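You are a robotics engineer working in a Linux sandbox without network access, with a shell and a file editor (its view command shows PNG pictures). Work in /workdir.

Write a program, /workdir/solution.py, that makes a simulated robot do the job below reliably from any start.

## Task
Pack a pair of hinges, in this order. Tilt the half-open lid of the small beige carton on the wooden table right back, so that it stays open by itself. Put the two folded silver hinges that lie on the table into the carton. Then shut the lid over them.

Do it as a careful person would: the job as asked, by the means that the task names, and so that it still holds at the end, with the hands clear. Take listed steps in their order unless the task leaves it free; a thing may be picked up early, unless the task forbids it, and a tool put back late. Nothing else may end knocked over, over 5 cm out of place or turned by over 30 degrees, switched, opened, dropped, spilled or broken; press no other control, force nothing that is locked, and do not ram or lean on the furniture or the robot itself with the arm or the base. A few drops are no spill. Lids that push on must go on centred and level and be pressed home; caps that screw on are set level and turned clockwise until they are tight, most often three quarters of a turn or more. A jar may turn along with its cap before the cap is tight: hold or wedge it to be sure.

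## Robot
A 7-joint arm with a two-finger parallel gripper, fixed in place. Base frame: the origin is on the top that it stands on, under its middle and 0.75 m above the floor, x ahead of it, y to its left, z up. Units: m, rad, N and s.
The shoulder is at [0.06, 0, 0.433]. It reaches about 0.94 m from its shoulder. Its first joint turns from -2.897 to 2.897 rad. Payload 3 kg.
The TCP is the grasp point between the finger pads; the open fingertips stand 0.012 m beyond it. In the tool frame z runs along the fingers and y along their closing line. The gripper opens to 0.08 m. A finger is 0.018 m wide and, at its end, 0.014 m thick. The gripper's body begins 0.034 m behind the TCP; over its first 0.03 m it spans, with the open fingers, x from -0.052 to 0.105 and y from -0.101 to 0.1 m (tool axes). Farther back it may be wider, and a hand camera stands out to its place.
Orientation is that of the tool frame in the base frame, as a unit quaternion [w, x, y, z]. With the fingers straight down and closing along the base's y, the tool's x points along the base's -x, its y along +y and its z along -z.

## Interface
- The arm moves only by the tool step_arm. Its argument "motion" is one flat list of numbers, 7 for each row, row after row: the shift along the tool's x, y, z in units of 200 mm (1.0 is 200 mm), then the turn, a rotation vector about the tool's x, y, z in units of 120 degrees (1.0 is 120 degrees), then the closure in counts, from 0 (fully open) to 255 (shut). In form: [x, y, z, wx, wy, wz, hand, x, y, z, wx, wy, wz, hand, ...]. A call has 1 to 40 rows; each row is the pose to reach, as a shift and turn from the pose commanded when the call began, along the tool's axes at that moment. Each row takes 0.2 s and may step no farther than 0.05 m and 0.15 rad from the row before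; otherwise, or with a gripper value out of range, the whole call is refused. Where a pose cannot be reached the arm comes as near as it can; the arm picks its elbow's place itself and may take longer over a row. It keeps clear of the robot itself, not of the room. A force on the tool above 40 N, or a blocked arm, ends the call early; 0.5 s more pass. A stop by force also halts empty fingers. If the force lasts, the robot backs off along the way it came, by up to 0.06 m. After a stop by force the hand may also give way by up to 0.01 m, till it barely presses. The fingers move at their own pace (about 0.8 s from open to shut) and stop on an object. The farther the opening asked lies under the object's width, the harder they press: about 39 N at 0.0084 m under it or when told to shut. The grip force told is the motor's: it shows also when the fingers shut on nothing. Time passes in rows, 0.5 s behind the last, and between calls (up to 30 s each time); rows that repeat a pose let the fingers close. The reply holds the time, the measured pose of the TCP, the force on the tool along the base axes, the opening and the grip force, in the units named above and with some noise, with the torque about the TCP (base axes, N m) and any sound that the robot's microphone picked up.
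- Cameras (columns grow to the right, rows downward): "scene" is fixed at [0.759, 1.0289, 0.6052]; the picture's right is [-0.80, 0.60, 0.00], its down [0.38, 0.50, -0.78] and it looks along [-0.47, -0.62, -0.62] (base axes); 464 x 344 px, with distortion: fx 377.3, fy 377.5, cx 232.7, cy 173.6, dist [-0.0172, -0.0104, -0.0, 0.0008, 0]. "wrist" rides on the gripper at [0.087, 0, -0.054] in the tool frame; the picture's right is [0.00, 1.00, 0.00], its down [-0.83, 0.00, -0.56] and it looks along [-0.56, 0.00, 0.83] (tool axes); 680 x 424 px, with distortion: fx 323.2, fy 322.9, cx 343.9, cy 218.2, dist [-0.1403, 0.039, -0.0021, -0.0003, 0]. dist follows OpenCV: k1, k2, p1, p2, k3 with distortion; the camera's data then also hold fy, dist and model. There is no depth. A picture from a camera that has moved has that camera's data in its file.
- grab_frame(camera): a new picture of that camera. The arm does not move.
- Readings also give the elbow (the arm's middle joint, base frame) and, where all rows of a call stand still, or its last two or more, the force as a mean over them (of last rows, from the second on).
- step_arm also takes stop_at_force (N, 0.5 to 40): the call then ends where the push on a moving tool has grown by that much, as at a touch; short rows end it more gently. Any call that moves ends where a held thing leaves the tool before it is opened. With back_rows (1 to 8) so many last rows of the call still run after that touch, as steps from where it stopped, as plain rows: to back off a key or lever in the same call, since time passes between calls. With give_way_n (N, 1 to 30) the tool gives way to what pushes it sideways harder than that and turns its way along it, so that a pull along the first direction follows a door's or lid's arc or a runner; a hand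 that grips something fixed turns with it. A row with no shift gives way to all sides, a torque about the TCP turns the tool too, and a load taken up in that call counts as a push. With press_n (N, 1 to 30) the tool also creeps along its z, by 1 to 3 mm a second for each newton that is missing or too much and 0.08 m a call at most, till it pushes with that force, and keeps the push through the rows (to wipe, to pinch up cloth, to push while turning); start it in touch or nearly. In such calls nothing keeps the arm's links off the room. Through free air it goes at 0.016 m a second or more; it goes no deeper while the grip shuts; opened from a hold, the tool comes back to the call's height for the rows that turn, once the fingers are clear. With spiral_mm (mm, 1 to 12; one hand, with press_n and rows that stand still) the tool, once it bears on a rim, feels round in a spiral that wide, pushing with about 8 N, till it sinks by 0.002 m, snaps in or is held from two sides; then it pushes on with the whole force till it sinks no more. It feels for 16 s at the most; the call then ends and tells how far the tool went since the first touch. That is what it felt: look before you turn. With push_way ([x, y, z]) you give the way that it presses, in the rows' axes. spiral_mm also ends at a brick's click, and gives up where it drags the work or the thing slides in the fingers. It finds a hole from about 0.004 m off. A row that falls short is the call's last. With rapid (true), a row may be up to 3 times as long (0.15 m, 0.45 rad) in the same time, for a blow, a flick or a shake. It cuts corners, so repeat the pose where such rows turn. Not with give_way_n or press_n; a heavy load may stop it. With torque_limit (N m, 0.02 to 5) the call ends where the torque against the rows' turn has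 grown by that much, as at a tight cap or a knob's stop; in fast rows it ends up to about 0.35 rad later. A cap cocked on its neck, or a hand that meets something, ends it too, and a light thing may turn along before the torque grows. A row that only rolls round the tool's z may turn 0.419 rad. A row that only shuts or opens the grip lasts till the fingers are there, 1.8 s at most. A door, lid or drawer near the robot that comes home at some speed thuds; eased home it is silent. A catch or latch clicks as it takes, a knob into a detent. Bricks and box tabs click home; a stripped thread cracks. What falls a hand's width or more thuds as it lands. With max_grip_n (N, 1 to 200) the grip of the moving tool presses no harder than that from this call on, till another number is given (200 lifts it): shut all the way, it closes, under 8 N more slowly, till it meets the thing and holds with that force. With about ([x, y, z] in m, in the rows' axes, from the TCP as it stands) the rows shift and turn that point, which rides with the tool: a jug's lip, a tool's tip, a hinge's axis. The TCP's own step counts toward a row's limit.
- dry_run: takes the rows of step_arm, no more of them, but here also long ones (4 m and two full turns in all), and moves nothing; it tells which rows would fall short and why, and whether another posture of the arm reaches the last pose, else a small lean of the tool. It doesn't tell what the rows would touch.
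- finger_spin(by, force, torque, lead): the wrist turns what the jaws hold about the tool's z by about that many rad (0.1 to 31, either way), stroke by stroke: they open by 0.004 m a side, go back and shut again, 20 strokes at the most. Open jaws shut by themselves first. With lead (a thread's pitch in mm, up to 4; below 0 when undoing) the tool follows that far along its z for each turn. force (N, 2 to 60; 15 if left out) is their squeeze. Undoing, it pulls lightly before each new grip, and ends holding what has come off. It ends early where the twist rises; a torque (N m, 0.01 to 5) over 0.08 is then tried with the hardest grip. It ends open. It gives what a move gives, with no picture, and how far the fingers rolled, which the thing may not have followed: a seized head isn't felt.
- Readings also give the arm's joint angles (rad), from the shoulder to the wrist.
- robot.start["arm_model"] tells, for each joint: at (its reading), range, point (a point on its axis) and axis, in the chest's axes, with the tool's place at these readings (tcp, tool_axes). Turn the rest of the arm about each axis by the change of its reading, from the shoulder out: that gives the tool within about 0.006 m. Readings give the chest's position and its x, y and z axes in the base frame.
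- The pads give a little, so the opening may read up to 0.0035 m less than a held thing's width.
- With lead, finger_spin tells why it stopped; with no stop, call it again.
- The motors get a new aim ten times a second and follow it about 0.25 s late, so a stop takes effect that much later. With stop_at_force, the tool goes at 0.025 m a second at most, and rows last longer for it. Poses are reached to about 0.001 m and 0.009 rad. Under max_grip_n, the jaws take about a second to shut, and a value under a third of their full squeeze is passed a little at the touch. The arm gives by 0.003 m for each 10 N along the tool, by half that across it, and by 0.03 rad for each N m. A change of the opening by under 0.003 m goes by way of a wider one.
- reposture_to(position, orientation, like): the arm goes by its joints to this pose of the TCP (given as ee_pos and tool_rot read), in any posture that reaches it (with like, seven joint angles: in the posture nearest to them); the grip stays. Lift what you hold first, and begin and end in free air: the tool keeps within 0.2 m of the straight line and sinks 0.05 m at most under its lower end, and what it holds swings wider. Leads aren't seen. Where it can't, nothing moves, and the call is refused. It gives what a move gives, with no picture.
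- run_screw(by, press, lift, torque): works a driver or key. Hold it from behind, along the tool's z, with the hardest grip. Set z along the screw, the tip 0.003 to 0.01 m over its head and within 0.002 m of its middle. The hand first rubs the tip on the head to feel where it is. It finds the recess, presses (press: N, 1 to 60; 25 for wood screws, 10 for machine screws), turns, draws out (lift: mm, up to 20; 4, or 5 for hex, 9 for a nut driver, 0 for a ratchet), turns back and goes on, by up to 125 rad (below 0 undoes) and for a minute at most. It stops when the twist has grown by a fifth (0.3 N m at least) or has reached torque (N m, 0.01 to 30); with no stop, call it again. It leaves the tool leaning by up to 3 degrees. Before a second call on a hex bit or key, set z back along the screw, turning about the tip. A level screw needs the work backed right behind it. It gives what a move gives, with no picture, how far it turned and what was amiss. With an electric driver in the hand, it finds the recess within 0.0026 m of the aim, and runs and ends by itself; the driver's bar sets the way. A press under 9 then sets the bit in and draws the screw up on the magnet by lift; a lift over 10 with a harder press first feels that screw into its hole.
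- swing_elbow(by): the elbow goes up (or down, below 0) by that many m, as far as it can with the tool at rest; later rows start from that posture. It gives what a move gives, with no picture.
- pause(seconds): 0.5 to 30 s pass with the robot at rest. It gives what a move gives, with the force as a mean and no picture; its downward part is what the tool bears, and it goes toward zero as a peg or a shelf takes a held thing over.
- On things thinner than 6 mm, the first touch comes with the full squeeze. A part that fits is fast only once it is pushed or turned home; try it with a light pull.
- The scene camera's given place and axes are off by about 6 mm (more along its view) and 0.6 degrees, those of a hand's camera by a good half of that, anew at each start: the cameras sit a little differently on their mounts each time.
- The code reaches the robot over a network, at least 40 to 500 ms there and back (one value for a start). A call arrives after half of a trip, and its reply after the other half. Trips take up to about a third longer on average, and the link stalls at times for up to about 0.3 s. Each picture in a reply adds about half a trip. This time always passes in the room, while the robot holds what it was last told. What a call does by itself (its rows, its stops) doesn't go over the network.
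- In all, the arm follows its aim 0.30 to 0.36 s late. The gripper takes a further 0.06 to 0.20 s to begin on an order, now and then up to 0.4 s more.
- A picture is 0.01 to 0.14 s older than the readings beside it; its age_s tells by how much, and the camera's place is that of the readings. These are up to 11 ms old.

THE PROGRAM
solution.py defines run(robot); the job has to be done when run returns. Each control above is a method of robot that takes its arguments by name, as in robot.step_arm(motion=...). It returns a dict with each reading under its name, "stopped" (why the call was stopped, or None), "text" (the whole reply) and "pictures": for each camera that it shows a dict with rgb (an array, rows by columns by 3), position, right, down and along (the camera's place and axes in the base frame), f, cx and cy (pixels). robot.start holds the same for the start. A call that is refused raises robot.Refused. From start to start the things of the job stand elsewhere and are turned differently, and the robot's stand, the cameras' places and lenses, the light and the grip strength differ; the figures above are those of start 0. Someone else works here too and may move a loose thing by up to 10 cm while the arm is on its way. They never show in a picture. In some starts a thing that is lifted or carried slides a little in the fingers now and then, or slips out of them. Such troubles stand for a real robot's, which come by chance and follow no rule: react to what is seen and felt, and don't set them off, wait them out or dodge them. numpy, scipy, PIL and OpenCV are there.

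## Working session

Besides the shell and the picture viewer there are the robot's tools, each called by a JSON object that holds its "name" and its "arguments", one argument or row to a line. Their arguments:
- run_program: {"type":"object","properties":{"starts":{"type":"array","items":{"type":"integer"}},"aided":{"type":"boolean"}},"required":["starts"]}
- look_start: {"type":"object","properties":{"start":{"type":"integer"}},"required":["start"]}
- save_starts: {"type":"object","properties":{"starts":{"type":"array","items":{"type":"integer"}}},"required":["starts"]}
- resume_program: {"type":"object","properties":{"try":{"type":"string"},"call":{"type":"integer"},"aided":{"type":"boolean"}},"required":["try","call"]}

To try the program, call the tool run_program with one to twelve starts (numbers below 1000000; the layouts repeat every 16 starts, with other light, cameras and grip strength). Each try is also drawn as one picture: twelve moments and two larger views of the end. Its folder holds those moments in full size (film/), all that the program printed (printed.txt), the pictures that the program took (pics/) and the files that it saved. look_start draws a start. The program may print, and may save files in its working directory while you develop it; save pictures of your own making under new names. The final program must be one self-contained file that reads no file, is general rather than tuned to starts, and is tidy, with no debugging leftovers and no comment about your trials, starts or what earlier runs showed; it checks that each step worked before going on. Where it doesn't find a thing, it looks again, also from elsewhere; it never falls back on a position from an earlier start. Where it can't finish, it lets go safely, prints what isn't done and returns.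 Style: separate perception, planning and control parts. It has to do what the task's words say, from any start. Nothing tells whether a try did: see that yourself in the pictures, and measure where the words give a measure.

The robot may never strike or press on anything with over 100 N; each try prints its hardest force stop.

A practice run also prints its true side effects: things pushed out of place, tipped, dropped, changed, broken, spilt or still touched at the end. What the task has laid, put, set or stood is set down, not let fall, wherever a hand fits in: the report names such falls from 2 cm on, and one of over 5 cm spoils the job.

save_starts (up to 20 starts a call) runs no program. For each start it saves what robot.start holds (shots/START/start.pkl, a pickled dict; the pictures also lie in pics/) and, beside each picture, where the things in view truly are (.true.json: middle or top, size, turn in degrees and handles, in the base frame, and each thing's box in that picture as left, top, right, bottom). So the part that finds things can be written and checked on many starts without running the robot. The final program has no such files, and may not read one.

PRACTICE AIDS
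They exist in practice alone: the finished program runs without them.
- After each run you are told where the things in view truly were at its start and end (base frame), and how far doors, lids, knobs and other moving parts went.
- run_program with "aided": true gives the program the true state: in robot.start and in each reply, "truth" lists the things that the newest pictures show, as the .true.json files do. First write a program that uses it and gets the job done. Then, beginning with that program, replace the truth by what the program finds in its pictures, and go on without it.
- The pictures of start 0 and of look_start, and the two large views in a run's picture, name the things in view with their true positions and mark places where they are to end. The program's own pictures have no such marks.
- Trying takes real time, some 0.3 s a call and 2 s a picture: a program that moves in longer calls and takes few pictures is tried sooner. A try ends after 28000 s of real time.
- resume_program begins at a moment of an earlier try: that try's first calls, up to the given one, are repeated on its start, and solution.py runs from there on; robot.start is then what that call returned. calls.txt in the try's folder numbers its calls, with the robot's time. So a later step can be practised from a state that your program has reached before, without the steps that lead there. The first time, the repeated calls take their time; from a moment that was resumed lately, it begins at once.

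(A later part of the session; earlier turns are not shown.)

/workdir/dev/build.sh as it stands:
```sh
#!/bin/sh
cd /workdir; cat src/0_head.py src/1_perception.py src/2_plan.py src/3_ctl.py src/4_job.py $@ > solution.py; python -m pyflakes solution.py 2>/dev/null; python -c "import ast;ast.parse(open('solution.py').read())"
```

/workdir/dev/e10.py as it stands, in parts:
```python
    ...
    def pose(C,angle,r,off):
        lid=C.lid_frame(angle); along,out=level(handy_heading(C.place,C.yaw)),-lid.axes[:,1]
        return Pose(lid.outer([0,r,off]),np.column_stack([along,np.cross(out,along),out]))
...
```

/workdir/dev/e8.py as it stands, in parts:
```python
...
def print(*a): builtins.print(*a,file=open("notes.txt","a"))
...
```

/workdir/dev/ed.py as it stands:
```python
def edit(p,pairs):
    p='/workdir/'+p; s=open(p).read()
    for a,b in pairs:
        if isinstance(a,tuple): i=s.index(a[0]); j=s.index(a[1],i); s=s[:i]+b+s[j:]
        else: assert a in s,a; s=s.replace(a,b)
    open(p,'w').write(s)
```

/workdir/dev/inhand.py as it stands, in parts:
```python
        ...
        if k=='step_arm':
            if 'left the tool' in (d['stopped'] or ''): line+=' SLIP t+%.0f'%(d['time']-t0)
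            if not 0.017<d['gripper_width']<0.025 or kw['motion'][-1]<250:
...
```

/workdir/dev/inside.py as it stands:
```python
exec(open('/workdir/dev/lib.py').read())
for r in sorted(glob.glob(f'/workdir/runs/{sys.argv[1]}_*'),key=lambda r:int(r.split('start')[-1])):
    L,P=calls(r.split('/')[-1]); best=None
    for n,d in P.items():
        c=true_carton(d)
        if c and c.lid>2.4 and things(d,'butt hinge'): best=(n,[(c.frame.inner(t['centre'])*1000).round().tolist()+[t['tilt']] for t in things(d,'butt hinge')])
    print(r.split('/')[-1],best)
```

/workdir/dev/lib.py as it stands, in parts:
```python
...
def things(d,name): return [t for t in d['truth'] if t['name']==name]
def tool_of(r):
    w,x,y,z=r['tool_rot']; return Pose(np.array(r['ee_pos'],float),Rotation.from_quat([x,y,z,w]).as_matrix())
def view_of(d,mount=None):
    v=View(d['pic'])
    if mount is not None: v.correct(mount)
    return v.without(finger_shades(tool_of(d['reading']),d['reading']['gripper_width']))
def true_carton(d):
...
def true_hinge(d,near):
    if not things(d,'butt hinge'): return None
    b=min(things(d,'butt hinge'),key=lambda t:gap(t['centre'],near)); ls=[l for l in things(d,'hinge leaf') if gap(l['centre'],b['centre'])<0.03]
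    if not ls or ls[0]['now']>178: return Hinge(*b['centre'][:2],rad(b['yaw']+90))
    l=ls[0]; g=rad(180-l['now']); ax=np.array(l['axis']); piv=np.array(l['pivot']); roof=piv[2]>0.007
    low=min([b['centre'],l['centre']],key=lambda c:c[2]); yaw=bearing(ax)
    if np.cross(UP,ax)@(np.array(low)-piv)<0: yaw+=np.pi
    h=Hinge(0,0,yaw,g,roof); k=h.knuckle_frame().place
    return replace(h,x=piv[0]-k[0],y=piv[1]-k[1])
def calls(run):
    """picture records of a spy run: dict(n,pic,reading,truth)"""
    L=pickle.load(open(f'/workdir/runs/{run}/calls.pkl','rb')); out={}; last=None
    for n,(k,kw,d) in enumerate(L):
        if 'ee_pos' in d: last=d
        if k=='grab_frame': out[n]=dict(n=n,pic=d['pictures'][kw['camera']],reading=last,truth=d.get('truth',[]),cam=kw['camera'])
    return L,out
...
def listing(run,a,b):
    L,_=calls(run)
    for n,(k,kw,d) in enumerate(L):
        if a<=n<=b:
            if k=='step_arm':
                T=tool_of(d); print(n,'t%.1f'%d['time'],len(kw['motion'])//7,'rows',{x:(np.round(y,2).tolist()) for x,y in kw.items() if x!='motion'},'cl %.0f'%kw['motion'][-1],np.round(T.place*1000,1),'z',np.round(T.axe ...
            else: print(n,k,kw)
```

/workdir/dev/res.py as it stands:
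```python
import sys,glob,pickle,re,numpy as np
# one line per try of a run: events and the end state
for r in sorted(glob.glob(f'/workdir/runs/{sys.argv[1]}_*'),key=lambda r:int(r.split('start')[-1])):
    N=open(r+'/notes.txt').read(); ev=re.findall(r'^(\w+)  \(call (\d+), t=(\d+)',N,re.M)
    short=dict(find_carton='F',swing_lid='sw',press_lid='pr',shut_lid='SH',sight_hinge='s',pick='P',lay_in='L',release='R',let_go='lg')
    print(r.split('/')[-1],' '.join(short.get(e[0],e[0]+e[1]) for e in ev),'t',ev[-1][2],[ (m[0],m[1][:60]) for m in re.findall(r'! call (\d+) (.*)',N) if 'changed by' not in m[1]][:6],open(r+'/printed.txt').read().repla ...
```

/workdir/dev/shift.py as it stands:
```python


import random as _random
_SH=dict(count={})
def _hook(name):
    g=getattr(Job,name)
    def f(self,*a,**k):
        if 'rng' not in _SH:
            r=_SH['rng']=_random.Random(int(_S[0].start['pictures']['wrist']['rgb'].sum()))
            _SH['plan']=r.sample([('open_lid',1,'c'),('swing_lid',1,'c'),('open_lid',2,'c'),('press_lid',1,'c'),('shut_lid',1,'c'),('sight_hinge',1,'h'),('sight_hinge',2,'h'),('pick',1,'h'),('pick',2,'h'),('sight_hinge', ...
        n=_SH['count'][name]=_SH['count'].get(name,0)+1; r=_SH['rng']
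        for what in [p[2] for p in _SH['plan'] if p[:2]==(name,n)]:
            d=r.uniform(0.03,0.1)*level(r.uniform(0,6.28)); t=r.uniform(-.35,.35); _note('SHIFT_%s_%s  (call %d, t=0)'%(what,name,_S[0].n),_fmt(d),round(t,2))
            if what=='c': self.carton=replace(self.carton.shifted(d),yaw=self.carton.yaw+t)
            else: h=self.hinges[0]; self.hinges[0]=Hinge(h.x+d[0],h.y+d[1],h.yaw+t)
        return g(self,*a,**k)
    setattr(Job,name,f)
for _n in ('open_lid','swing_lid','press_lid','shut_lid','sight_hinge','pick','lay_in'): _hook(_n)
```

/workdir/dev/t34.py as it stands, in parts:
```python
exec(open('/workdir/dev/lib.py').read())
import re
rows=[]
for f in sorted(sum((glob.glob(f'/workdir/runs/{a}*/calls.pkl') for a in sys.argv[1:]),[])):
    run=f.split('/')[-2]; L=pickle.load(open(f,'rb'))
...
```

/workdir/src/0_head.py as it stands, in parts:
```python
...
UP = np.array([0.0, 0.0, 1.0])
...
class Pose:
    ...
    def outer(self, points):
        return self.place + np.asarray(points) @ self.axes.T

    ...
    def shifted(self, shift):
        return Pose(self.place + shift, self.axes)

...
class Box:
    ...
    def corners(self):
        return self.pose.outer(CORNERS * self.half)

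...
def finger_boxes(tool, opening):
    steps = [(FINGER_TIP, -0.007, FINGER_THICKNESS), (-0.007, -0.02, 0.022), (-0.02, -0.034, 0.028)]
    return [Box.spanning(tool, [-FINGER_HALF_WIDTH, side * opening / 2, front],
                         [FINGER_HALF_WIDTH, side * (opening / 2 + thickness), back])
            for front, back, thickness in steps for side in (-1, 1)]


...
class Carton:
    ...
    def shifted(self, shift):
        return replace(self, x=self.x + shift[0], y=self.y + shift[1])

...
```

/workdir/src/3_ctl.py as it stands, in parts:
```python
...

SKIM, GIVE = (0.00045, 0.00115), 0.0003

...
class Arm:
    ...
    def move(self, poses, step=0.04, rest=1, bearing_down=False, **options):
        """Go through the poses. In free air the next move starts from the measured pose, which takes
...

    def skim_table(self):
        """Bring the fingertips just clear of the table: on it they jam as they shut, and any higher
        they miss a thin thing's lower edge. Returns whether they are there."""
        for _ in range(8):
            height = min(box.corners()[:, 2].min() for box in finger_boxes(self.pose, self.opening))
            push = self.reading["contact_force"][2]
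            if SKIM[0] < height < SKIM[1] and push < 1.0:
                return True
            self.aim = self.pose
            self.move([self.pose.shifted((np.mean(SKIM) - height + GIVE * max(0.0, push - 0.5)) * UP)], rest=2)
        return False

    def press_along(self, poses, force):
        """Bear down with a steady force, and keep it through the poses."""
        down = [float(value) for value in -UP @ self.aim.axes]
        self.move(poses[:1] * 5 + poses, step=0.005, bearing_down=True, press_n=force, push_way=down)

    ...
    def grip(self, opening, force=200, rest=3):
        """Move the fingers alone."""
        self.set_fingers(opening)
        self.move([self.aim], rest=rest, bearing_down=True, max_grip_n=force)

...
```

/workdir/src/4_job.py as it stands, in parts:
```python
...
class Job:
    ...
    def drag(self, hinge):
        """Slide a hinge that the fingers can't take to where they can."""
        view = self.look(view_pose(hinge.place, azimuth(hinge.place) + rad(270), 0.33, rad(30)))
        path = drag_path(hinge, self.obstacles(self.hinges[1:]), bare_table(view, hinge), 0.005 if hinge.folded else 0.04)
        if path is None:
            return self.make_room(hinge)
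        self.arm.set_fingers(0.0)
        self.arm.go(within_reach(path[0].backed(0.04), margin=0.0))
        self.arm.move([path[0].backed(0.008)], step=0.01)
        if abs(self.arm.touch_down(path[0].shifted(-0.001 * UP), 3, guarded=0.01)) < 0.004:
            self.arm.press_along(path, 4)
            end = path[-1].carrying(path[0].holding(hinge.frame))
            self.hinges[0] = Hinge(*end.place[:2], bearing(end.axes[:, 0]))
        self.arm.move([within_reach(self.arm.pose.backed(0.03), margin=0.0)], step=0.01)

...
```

```bash
cd /workdir && cat > dev/grips.py <<'E'
exec(open('/workdir/dev/lib.py').read())
rows=[]
for f in sorted(sum((glob.glob(f'/workdir/runs/{a}*/calls.pkl') for a in sys.argv[1:]),[])):
    run=f.split('/')[-2]; L,P=calls(run)
    for n,(k,kw,d) in enumerate(L):
        if k=='step_arm' and 5<kw.get('max_grip_n',0)<60 and kw['motion'][-1]>250 and .017<d['gripper_width']<.025 and not d['stopped'] and n+1 in P:
            T=tool_of(d); low=min(bx.corners()[:,2].min() for bx in finger_boxes(T,.021)[:2])
            if low>0.004: continue
            def leaf(m):
                T=tool_of(P[m]['reading']); l=min(things(P[m],'hinge leaf'),key=lambda t:np.linalg.norm(T.outer([.028,0,.016])-t['centre']),default=None); return l and round(l['now'])
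            slip='left the tool' in (L[n+2][2]['stopped'] or '')
            rows.append((low*1000,np.degrees(np.arcsin(T.axes[2,0])),d['gripper_force'],d['gripper_width']*1000,run[4:].replace('start','s'),n,leaf(n+1),'SLIP' if slip else leaf(n+3) if n+3 in P else '-'))
for r in sorted(rows): print('%.2f lean %.0f F %.0f w %.1f %s %d %s %s'%r)
E
python dev/grips.py 025; python - <<'E'
exec(open('/workdir/dev/lib.py').read())
L,P=calls('025_start48')
for n in range(70,86):
    k,kw,d=L[n]
    if k=='step_arm':
        T=tool_of(d); print(n,'cmd z %.2f'%((T.axes@np.array(kw['motion'][-7:-4]))[2]*200),'low %.2f'%(1000*min(bx.corners()[:,2].min() for bx in finger_boxes(T,.036))),d['contact_force'],d.get('mean force'))
listing('025_start45',90,92); print(L[0][2].keys())
E
```

```text
0.40 lean 5 F 13 w 20.9 s32 129 180 180
0.47 lean 5 F 13 w 21.0 s45 50 180 180
0.50 lean 5 F 13 w 21.4 s32 42 180 180
0.53 lean 25 F 11 w 21.0 s39 108 180 180
0.55 lean 5 F 11 w 20.9 s44 101 171 171
0.55 lean 5 F 11 w 21.0 s46 43 180 180
0.58 lean 15 F 13 w 21.0 s48 130 180 180
0.59 lean 5 F 11 w 21.0 s39 42 180 180
0.62 lean 5 F 13 w 21.0 s48 52 180 180
0.71 lean 20 F 12 w 20.8 s45 141 176 176
0.73 lean 5 F 12 w 21.1 s33 65 180 -
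0.76 lean -0 F 13 w 20.9 s45 69 180 180
0.88 lean 15 F 13 w 21.2 s32 87 180 180
0.92 lean 5 F 12 w 21.1 s55 65 180 180
0.95 lean 5 F 11 w 20.8 s46 66 180 176
0.96 lean 5 F 13 w 20.8 s33 45 180 180
1.03 lean 5 F 12 w 21.2 s44 48 180 180
1.26 lean 15 F 11 w 20.6 s39 67 179 SLIP
1.27 lean 5 F 10 w 20.7 s44 79 179 SLIP
1.31 lean 15 F 12 w 20.7 s55 47 179 174
70 cmd z -16.65 low 9.35 [0.2, 0.2, -0.5] None
71 cmd z -0.54 low 8.58 [0.9, -0.3, -0.3] None
72 cmd z -7.85 low 0.11 [0.9, 0.2, 1.1] None
73 cmd z 0.87 low 0.11 [1.4, 0.5, 2.4] [0.94, -0.27, 1.48]
74 cmd z 1.26 low 1.26 [-0.8, -1.1, 0.2] [0.0, 0.07, -0.17]
75 cmd z -0.46 low 1.36 [0.2, -0.3, -0.1] [0.02, 0.26, 0.26]
76 cmd z -0.56 low 0.36 [-0.5, 0.8, -0.2] [-0.14, -0.23, 0.02]
77 cmd z 0.44 low 0.36 [-0.3, 0.7, 0.2] [-0.25, 0.05, -0.12]
78 cmd z 0.44 low 1.26 [-0.7, 0.1, 0.8] [0.05, 0.3, -0.28]
79 cmd z -0.37 low 0.36 [0.2, -0.2, 0.1] [-0.01, 0.13, 0.09]
80 cmd z 0.44 low 1.16 [-0.1, 1.3, 0.4] [-0.02, -0.2, 0.06]
81 cmd z 164.37 low 162.00 [0.1, 0.3, 0.1] None
82 cmd z 12.24 low 175.48 [-0.3, -0.3, 0.3] [-0.22, -0.4, 0.3]
84 cmd z -61.30 low 89.15 [-0.3, -0.5, 0.2] None
85 cmd z -39.05 low 50.98 [-0.1, -0.8, 0.5] None
90 t202.9 5 rows {} cl 255 [399.9 383.4  25.6] z [ 0.01 -0.   -1.  ] F [-0.2, 0.0, 0.6] w 0.0 22.7 
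91 t205.1 5 rows {'stop_at_force': 3} cl 255 [400.5 384.3  17.8] z [ 0.  0. -1.] F [0.3, -0.6, -0.2] w 0.0 22.6 stopped in row 5: the force on the tool 
92 t208.3 17 rows {'press_n': 4, 'push_way': [-0.0, -0.0, 1.0]} cl 255 [416.9 396.8  17.5] z [ 0.  0. -1.] F [1.2, -0.9, 0.7] w 0.0 0.0 stopped in row 13: the force on the tool
dict_keys(['stopped', 'text', 'time', 'ee_pos', 'tool_rot', 'contact_force', 'torque', 'gripper_width', 'gripper_force', 'joint angles', 'elbow', 'chest position', 'chest axes', 'truth', 'pictures', 'arm_model'])
```

```bash
cd /workdir && python - <<'E'
exec(open('dev/ed.py').read())
edit('src/3_ctl.py',[(('    def skim_table(self):','    def press_along('),'''    def skim_table(self):
        """Bring the fingertips just clear of the table: on it they jam as they shut, and any higher
        they miss a thin thing's lower edge. Returns whether they are there."""
        for _ in range(10):
            height = min(box.corners()[:, 2].min() for box in finger_boxes(self.pose, self.opening))
            push = (self.reading.get("mean force") or self.reading["contact_force"])[2]
            if height < SKIM + 0.00035 and push < 0.6:
                return True
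            self.aim = self.pose
            self.move([self.pose.shifted(0.7 * (SKIM - height + GIVE * push) * UP)], rest=2)
        return False

'''),('SKIM, GIVE = (0.00045, 0.00115), 0.0003','SKIM, GIVE = 0.0005, 0.0003'),
('def press_along(self, poses, force):','def press_along(self, poses, force, step=0.005):'),('poses, step=0.005, bearing_down=True, press_n','poses, step, bearing_down=True, press_n')])
edit('src/4_job.py',[('np.mean(SKIM)','SKIM'),('self.arm.press_along(path, 4)','self.arm.press_along(path, 4, step=0.0025)')])
E
dev/build.sh dev/spy.py dev/shift.py
```

```text
(no output)
```

{"name": "run_program", "arguments": {
  "starts": [39,45,48,32,55,44,37,41],
  "aided": true
}}

```text
start 39: the program ran to its end; ended at 223 s after 102 calls; force stops 0; side effects: none; picture: runs/026_start39/film.png
truly, at the start (base frame, m): carton lid middle [0.431, 0.347, 0.045], turned to 65.0 degrees (shut 0.0, open 150.0); butt hinge middle [0.364, 0.392, 0.003], turned 32.0 degrees; hinge carton top [0.424, 0.354, 0.001], turned -135.0 degrees; butt hinge middle [0.191, 0.277, 0.003], turned 35.0 degrees; hinge leaf middle [0.19, 0.276, 0.005], turned to 180.0 degrees (shut 180.0, open 0.0); hinge leaf middle [0.363, 0.392, 0.005], turned to 180.0 degrees (shut 180.0, open 0.0); hinge carton middle [0.424, 0.354, 0.014], turned -135.0 degrees
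truly, at the end (base frame, m): carton lid middle [0.421, 0.359, 0.027], turned to -0.0 degrees (shut 0.0, open 150.0); hinge carton top [0.422, 0.357, 0.001], turned -135.0 degrees; hinge carton middle [0.422, 0.357, 0.014], turned -135.0 degrees; twin electrodes middle [0.561, 0.005, 0.135], slid to -0.0 (shut 0.0, open 0.031); welding shuttle middle [0.507, 0.002, 0.028], slid to 0.0 (shut 0.0, open 0.105)
truly, parts that move: carton lid turns from 0 (shut) to 150 (open) degrees: 65 at the start, -0 to 150 on the way, -0 at the end; hinge leaf turns from 180 (shut) to 0 (open) degrees: 180 at the start, 180 to 180 on the way, 180 at the end; hinge leaf turns from 180 (shut) to 0 (open) degrees: 180 at the start, 180 to 180 on the way, 180 at the end; twin electrodes slides from 0 (shut) to 31 (open) mm: -0 at the start, -0 to -0 on the way, -0 at the end; welding shuttle slides from 0 (shut) to 105 (open) mm: 0 at the start, 0 to 0 on the way, 0 at the end; hinge leaf turns from 180 (shut) to 0 (open) degrees: 180 at the start, 180 to 180 on the way, 180 at the end; hinge leaf turns from 180 (shut) to 0 (open) degrees: 179.9 at the start, 179.9 to 179.9 on the way, 179.9 at the end; hinge leaf turns from 180 (shut) to 0 (open) degrees: 180 at the start, 180 to 180 on the way, 180 at the end
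Both hinges are in the carton and its lid is shut.

start 45: the program ran to its end; ended at 280 s after 121 calls; force stops 0; side effects: none; picture: runs/026_start45/film.png
truly, at the start (base frame, m): carton lid middle [0.431, 0.347, 0.045], turned to 65.0 degrees (shut 0.0, open 150.0); butt hinge middle [0.602, 0.493, 0.003], turned -2.0 degrees; hinge carton top [0.424, 0.354, 0.001], turned -135.0 degrees; butt hinge middle [0.375, 0.407, 0.003], turned 109.0 degrees; hinge carton middle [0.424, 0.354, 0.014], turned -135.0 degrees; hinge leaf middle [0.376, 0.406, 0.005], turned to 180.0 degrees (shut 180.0, open 0.0); twin electrodes middle [0.561, 0.005, 0.135], slid to -0.0 (shut 0.0, open 0.031); hinge leaf middle [0.6, 0.493, 0.005], turned to 180.0 degrees (shut 180.0, open 0.0); welding shuttle middle [0.507, 0.002, 0.028], slid to 0.0 (shut 0.0, open 0.105)
truly, at the end (base frame, m): carton lid middle [0.422, 0.357, 0.027], turned to -0.0 degrees (shut 0.0, open 150.0); hinge carton top [0.424, 0.355, 0.001], turned -137.0 degrees; hinge carton middle [0.424, 0.355, 0.014], turned -137.0 degrees; twin electrodes middle [0.561, 0.005, 0.135], slid to -0.0 (shut 0.0, open 0.031); welding shuttle middle [0.507, 0.002, 0.028], slid to 0.0 (shut 0.0, open 0.105)
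truly, parts that move: carton lid turns from 0 (shut) to 150 (open) degrees: 65 at the start, -0 to 150 on the way, -0 at the end; hinge leaf turns from 180 (shut) to 0 (open) degrees: 180 at the start, 180 to 180 on the way, 180 at the end; twin electrodes slides from 0 (shut) to 31 (open) mm: -0 at the start, -0 to -0 on the way, -0 at the end; hinge leaf turns from 180 (shut) to 0 (open) degrees: 180 at the start, 180 to 180 on the way, 180 at the end; welding shuttle slides from 0 (shut) to 105 (open) mm: 0 at the start, 0 to 0 on the way, 0 at the end; bench welder main switch turns from 0 (shut) to 90 (open) degrees: 0 at the start, 0 to 0 on the way, 0 at the end; bench welder heat dial turns from -50 (shut) to 50 (open) degrees: 0 at the start, 0 to 0 on the way, 0 at the end; hinge leaf turns from 180 (shut) to 0 (open) degrees: 180 at the start, 180 to 180 on the way, 180 at the end
Both hinges are in the carton and its lid is shut.

start 48: the program ran to its end; ended at 268 s after 105 calls; force stops 0; side effects: none; picture: runs/026_start48/film.png
truly, at the start (base frame, m): carton lid middle [0.431, 0.347, 0.045], turned to 65.0 degrees (shut 0.0, open 150.0); butt hinge middle [0.605, 0.628, 0.003], turned -40.0 degrees; hinge carton top [0.424, 0.354, 0.001], turned -135.0 degrees; butt hinge middle [0.376, 0.435, 0.003], turned -101.0 degrees; twin electrodes middle [0.561, 0.005, 0.135], slid to -0.0 (shut 0.0, open 0.031); welding shuttle middle [0.507, 0.002, 0.028], slid to 0.0 (shut 0.0, open 0.105); bench welder main switch middle [0.479, -0.149, 0.106], turned to 0.0 degrees (shut 0.0, open 90.0); bench welder heat dial middle [0.43, -0.197, 0.106], turned to 0.0 degrees (shut -50.0, open 50.0); bench welder weld button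 middle [0.474, -0.247, 0.211], slid to -0.0 (shut 0.0, open 0.005); hinge carton middle [0.424, 0.354, 0.014], turned -135.0 degrees; steel flap blank middle [0.318, -0.141, 0.001], turned -114.0 degrees; hinge leaf middle [0.377, 0.437, 0.005], turned to 180.0 degrees (shut 180.0, open 0.0)
truly, at the end (base frame, m): carton lid middle [0.42, 0.355, 0.027], turned to -0.0 degrees (shut 0.0, open 150.0); hinge carton top [0.422, 0.353, 0.001], turned -125.0 degrees; hinge carton middle [0.422, 0.353, 0.014], turned -125.0 degrees; welding shuttle middle [0.507, 0.002, 0.028], slid to 0.0 (shut 0.0, open 0.105)
truly, parts that move: carton lid turns from 0 (shut) to 150 (open) degrees: 65 at the start, -0 to 150 on the way, -0 at the end; twin electrodes slides from 0 (shut) to 31 (open) mm: -0 at the start, -0 to -0 on the way, -0 at the end; welding shuttle slides from 0 (shut) to 105 (open) mm: 0 at the start, 0 to 0 on the way, 0 at the end; bench welder main switch turns from 0 (shut) to 90 (open) degrees: 0 at the start, 0 to 0 on the way, 0 at the end; bench welder heat dial turns from -50 (shut) to 50 (open) degrees: 0 at the start, 0 to 0 on the way, 0 at the end; bench welder weld button slides from 0 (shut) to 5 (open) mm: -0 at the start, -0 to -0 on the way, -0 at the end; hinge leaf turns from 180 (shut) to 0 (open) degrees: 180 at the start, 179.9 to 180 on the way, 179.9 at the end; hinge leaf turns from 180 (shut) to 0 (open) degrees: 180 at the start, 180 to 180 on the way, 180 at the end
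Both hinges are in the carton and its lid is shut.

start 32: the program ran to its end; ended at 275 s after 113 calls; force stops 0; side effects: none; picture: runs/026_start32/film.png
truly, at the start (base frame, m): carton lid middle [0.431, 0.347, 0.045], turned to 65.0 degrees (shut 0.0, open 150.0); butt hinge middle [0.605, 0.628, 0.003], turned -41.0 degrees; hinge carton top [0.424, 0.354, 0.001], turned -135.0 degrees; butt hinge middle [0.376, 0.435, 0.003], turned -101.0 degrees; hinge leaf middle [0.377, 0.437, 0.005], turned to 180.0 degrees (shut 180.0, open 0.0); hinge carton middle [0.424, 0.354, 0.014], turned -135.0 degrees
truly, at the end (base frame, m): carton lid middle [0.419, 0.359, 0.027], turned to -0.0 degrees (shut 0.0, open 150.0); hinge carton top [0.421, 0.358, 0.001], turned -136.0 degrees; hinge carton middle [0.421, 0.358, 0.014], turned -136.0 degrees; twin electrodes middle [0.561, 0.005, 0.135], slid to -0.0 (shut 0.0, open 0.031); welding shuttle middle [0.507, 0.002, 0.028], slid to 0.0 (shut 0.0, open 0.105)
truly, parts that move: carton lid turns from 0 (shut) to 150 (open) degrees: 65 at the start, -0 to 150 on the way, -0 at the end; hinge leaf turns from 180 (shut) to 0 (open) degrees: 180 at the start, 180 to 180 on the way, 180 at the end; hinge leaf turns from 180 (shut) to 0 (open) degrees: 180 at the start, 180 to 180 on the way, 180 at the end; hinge leaf turns from 180 (shut) to 0 (open) degrees: 180 at the start, 180 to 180 on the way, 180 at the end; twin electrodes slides from 0 (shut) to 31 (open) mm: -0 at the start, -0 to -0 on the way, -0 at the end; welding shuttle slides from 0 (shut) to 105 (open) mm: 0 at the start, 0 to 0 on the way, 0 at the end; bench welder main switch turns from 0 (shut) to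 90 (open) degrees: 0 at the start, 0 to 0 on the way, 0 at the end; hinge leaf turns from 180 (shut) to 0 (open) degrees: 180 at the start, 180 to 180 on the way, 180 at the end
Both hinges are in the carton and its lid is shut.

start 55: the program ran to its end; ended at 292 s after 132 calls; force stops 0; side effects: none; picture: runs/026_start55/film.png
truly, at the start (base frame, m): carton lid middle [0.431, 0.347, 0.045], turned to 65.0 degrees (shut 0.0, open 150.0); butt hinge middle [0.364, 0.392, 0.003], turned 32.0 degrees; hinge carton top [0.424, 0.354, 0.001], turned -135.0 degrees; butt hinge middle [0.191, 0.277, 0.003], turned 35.0 degrees; twin electrodes middle [0.561, 0.005, 0.135], slid to -0.0 (shut 0.0, open 0.031); welding shuttle middle [0.507, 0.002, 0.028], slid to 0.0 (shut 0.0, open 0.105); hinge carton middle [0.424, 0.354, 0.014], turned -135.0 degrees; bench welder main switch middle [0.479, -0.149, 0.106], turned to 0.0 degrees (shut 0.0, open 90.0); hinge leaf middle [0.363, 0.392, 0.005], turned to 180.0 degrees (shut 180.0, open 0.0); bench welder weld button middle [0.474, -0.247, 0.211], slid to -0.0 (shut 0.0, open 0.005); bench welder heat dial middle [0.43, -0.197, 0.106], turned to 0.0 degrees (shut -50.0, open 50.0)
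truly, at the end (base frame, m): carton lid middle [0.421, 0.359, 0.027], turned to -0.0 degrees (shut 0.0, open 150.0); hinge carton top [0.423, 0.357, 0.001], turned -134.0 degrees; hinge carton middle [0.423, 0.357, 0.014], turned -134.0 degrees; welding shuttle middle [0.507, 0.002, 0.028], slid to 0.0 (shut 0.0, open 0.105)
truly, parts that move: carton lid turns from 0 (shut) to 150 (open) degrees: 65 at the start, -0 to 150 on the way, -0 at the end; twin electrodes slides from 0 (shut) to 31 (open) mm: -0 at the start, -0 to -0 on the way, -0 at the end; welding shuttle slides from 0 (shut) to 105 (open) mm: 0 at the start, 0 to 0 on the way, 0 at the end; bench welder main switch turns from 0 (shut) to 90 (open) degrees: 0 at the start, 0 to 0 on the way, 0 at the end; hinge leaf turns from 180 (shut) to 0 (open) degrees: 180 at the start, 180 to 180 on the way, 180 at the end; bench welder weld button slides from 0 (shut) to 5 (open) mm: -0 at the start, -0 to -0 on the way, -0 at the end; bench welder heat dial turns from -50 (shut) to 50 (open) degrees: 0 at the start, 0 to 0 on the way, 0 at the end; hinge leaf turns from 180 (shut) to 0 (open) degrees: 180 at the start, 180 to 180 on the way, 180 at the end
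Both hinges are in the carton and its lid is shut.

start 44: the program ran to its end; ended at 275 s after 122 calls; force stops 0; side effects: none; picture: runs/026_start44/film.png
truly, at the start (base frame, m): carton lid middle [0.55, -0.059, 0.045], turned to 65.0 degrees (shut 0.0, open 150.0); butt hinge middle [0.742, -0.14, 0.003], turned 163.0 degrees; hinge carton top [0.55, -0.05, 0.001], turned 180.0 degrees; butt hinge middle [0.3, 0.01, 0.003], turned 134.0 degrees; twin electrodes middle [0.4, -0.393, 0.135], slid to -0.0 (shut 0.0, open 0.031); bench welder main switch middle [0.233, -0.444, 0.106], turned to 0.0 degrees (shut 0.0, open 90.0); welding shuttle middle [0.36, -0.357, 0.028], slid to 0.0 (shut 0.0, open 0.105); steel flap blank middle [0.125, -0.325, 0.001], turned -159.0 degrees; hinge leaf middle [0.301, 0.009, 0.005], turned to 180.0 degrees (shut 180.0, open 0.0); steel flap blank middle [0.026, -0.292, 0.001], turned 167.0 degrees; hinge carton middle [0.55, -0.05, 0.014], turned 180.0 degrees
truly, at the end (base frame, m): carton lid middle [0.55, -0.041, 0.027], turned to -0.0 degrees (shut 0.0, open 150.0); hinge carton top [0.55, -0.043, 0.001], turned -180.0 degrees; hinge carton middle [0.55, -0.043, 0.014], turned -180.0 degrees; twin electrodes middle [0.4, -0.393, 0.135], slid to -0.0 (shut 0.0, open 0.031); welding shuttle middle [0.36, -0.357, 0.028], slid to 0.0 (shut 0.0, open 0.105)
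truly, parts that move: carton lid turns from 0 (shut) to 150 (open) degrees: 65 at the start, -0 to 150 on the way, -0 at the end; twin electrodes slides from 0 (shut) to 31 (open) mm: -0 at the start, -0 to -0 on the way, -0 at the end; bench welder main switch turns from 0 (shut) to 90 (open) degrees: 0 at the start, 0 to 0 on the way, 0 at the end; welding shuttle slides from 0 (shut) to 105 (open) mm: 0 at the start, 0 to 0 on the way, 0 at the end; hinge leaf turns from 180 (shut) to 0 (open) degrees: 180 at the start, 180 to 180 on the way, 180 at the end; hinge leaf turns from 180 (shut) to 0 (open) degrees: 180 at the start, 180 to 180 on the way, 180 at the end; hinge leaf turns from 180 (shut) to 0 (open) degrees: 180 at the start, 180 to 180 on the way, 180 at the end; hinge leaf turns from 180 (shut) to 0 (open) degrees: 180 at the start, 180 to 180 on the way, 180 at the end
Both hinges are in the carton and its lid is shut.

start 37: the program ran to its end; ended at 287 s after 119 calls; force stops 0; side effects: none; picture: runs/026_start37/film.png
truly, at the start (base frame, m): carton lid middle [0.431, 0.347, 0.045], turned to 65.0 degrees (shut 0.0, open 150.0); butt hinge middle [0.475, 0.491, 0.003], turned -125.0 degrees; hinge carton top [0.424, 0.354, 0.001], turned -135.0 degrees; butt hinge middle [0.488, 0.308, 0.003], turned -36.0 degrees; hinge carton middle [0.424, 0.354, 0.014], turned -135.0 degrees; hinge leaf middle [0.486, 0.309, 0.005], turned to 180.0 degrees (shut 180.0, open 0.0); hinge leaf middle [0.477, 0.492, 0.005], turned to 180.0 degrees (shut 180.0, open 0.0); twin electrodes middle [0.561, 0.005, 0.135], slid to -0.0 (shut 0.0, open 0.031); welding shuttle middle [0.507, 0.002, 0.028], slid to 0.0 (shut 0.0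, open 0.105)
truly, at the end (base frame, m): carton lid middle [0.418, 0.361, 0.027], turned to -0.0 degrees (shut 0.0, open 150.0); hinge carton top [0.42, 0.359, 0.001], turned -136.0 degrees; hinge carton middle [0.42, 0.359, 0.014], turned -136.0 degrees; twin electrodes middle [0.561, 0.005, 0.135], slid to -0.0 (shut 0.0, open 0.031); welding shuttle middle [0.507, 0.002, 0.028], slid to 0.0 (shut 0.0, open 0.105)
truly, parts that move: carton lid turns from 0 (shut) to 150 (open) degrees: 65 at the start, -0 to 150 on the way, -0 at the end; hinge leaf turns from 180 (shut) to 0 (open) degrees: 180 at the start, 180 to 180 on the way, 180 at the end; hinge leaf turns from 180 (shut) to 0 (open) degrees: 180 at the start, 180 to 180 on the way, 180 at the end; twin electrodes slides from 0 (shut) to 31 (open) mm: -0 at the start, -0 to -0 on the way, -0 at the end; welding shuttle slides from 0 (shut) to 105 (open) mm: 0 at the start, 0 to 0 on the way, 0 at the end; hinge leaf turns from 180 (shut) to 0 (open) degrees: 180 at the start, 180 to 180 on the way, 180 at the end; hinge leaf turns from 180 (shut) to 0 (open) degrees: 180 at the start, 180 to 180 on the way, 180 at the end; hinge leaf turns from 180 (shut) to 0 (open) degrees: 180 at the start, 180 to 180 on the way, 180 at the end
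Both hinges are in the carton and its lid is shut.

start 41: the program ran to its end; ended at 333 s after 132 calls; force stops 0; side effects: none; picture: runs/026_start41/film.png
truly, at the start (base frame, m): carton lid middle [0.572, 0.489, 0.045], turned to 65.0 degrees (shut 0.0, open 150.0); butt hinge middle [0.65, 0.57, 0.003], turned 72.0 degrees; hinge carton top [0.566, 0.495, 0.001], turned -135.0 degrees; butt hinge middle [0.224, 0.311, 0.003], turned 56.0 degrees; hinge leaf middle [0.223, 0.309, 0.005], turned to 180.0 degrees (shut 180.0, open 0.0)
truly, at the end (base frame, m): carton lid middle [0.541, 0.486, 0.027], turned to -0.0 degrees (shut 0.0, open 150.0); hinge carton top [0.543, 0.484, 0.001], turned -136.0 degrees; hinge carton middle [0.543, 0.484, 0.014], turned -136.0 degrees; twin electrodes middle [0.702, 0.147, 0.135], slid to -0.0 (shut 0.0, open 0.031); welding shuttle middle [0.649, 0.143, 0.028], slid to 0.0 (shut 0.0, open 0.105)
truly, parts that move: carton lid turns from 0 (shut) to 150 (open) degrees: 65 at the start, -0 to 150 on the way, -0 at the end; hinge leaf turns from 180 (shut) to 0 (open) degrees: 180 at the start, 180 to 180 on the way, 180 at the end; twin electrodes slides from 0 (shut) to 31 (open) mm: -0 at the start, -0 to -0 on the way, -0 at the end; hinge leaf turns from 180 (shut) to 0 (open) degrees: 180 at the start, 180 to 180 on the way, 180 at the end; hinge leaf turns from 180 (shut) to 0 (open) degrees: 180 at the start, 180 to 180 on the way, 180 at the end; welding shuttle slides from 0 (shut) to 105 (open) mm: 0 at the start, 0 to 0 on the way, 0 at the end; hinge leaf turns from 180 (shut) to 0 (open) degrees: 180 at the start, 180 to 180 on the way, 180 at the end; hinge leaf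 turns from 180 (shut) to 0 (open) degrees: 180 at the start, 180 to 180 on the way, 180 at the end
Both hinges are in the carton and its lid is shut.
```

```bash
cd /workdir && python dev/res.py 026 | sed 's/\[(.*//; s/\[\].*//; s/SHIFT_/*/g'; python dev/inside.py 026 | awk '{printf "%s; ", $0}'; echo; python dev/grips.py 026 | awk '{printf "%s l%s %s>%s; ", $1,$3,$10,$11}'; grep -h skim runs/026*/notes.txt | sort | uniq -c
```

```text
026_start32 F sw *c_press_lid31 pr pr s *h_pick49 P s *h_pick53 P s P L R s P L R SH SH lg t 268 
026_start37 F *c_swing_lid15 sw sw pr s drag44 s *h_pick54 P s P L R s P L R *c_shut_lid99 SH SH lg t 277 
026_start39 F sw *c_press_lid29 pr pr *h_sight_hinge45 s P L R *h_sight_hinge67 s P L R SH SH lg t 219 
026_start41 F sw *c_press_lid30 pr pr *c_sight_hinge46 s *h_pick48 P s P L R s drag76 make_room78 s drag87 s P L R SH SH lg t 326 
026_start44 F *c_open_lid11 *c_swing_lid19 sw sw pr s P L R s P L R *c_shut_lid91 SH F SH lg t 268 
026_start45 F sw *c_open_lid31 *c_press_lid43 pr pr s P L R s *h_pick82 P s P L R SH SH lg t 273 
026_start48 F sw *c_open_lid27 pr *c_sight_hinge41 s P L R s P *c_lay_in77 L R SH SH lg t 260 
026_start55 F sw *c_press_lid28 pr pr s P L R s *h_pick65 P s P L R *c_shut_lid86 SH F SH lg t 285 
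026_start32 (104, [[0.0, 0.0, 9.0, 0], [0.0, 0.0, 4.0, 0]]); 026_start37 (109, [[6.0, 0.0, 9.0, 0], [-4.0, -0.0, 4.0, 0]]); 026_start39 (92, [[1.0, -1.0, 4.0, 0], [-2.0, -2.0, 9.0, 0]]); 026_start41 (121, [[3.0, 0.0, 9.0, 0], [-1.0, -1.0, 4.0, 0]]); 026_start44 (111, [[-2.0, 0.0, 9.0, 0], [-1.0, 1.0, 4.0, 0]]); 026_start45 (111, [[-6.0, 3.0, 9.0, 0], [3.0, 0.0, 4.0, 0]]); 026_start48 (95, [[-2.0, 1.0, 9.0, 0], [4.0, 1.0, 4.0, 0]]); 026_start55 (123, [[-6.0, 3.0, 9.0, 0]]); 
0.17 l20 180>-; 0.20 l-0 180>180; 0.20 l15 180>180; 0.27 l5 180>180; 0.33 l20 179>178; 0.34 l20 180>180; 0.34 l5 180>177; 0.38 l5 180>180; 0.38 l5 180>180; 0.42 l5 180>180; 0.42 l5 180>180; 0.51 l5 180>180; 0.52 l5 180>180; 0.59 l15 180>180; 0.66 l15 180>180; 1.09 l-0 180>180;      16     skim_table True
```

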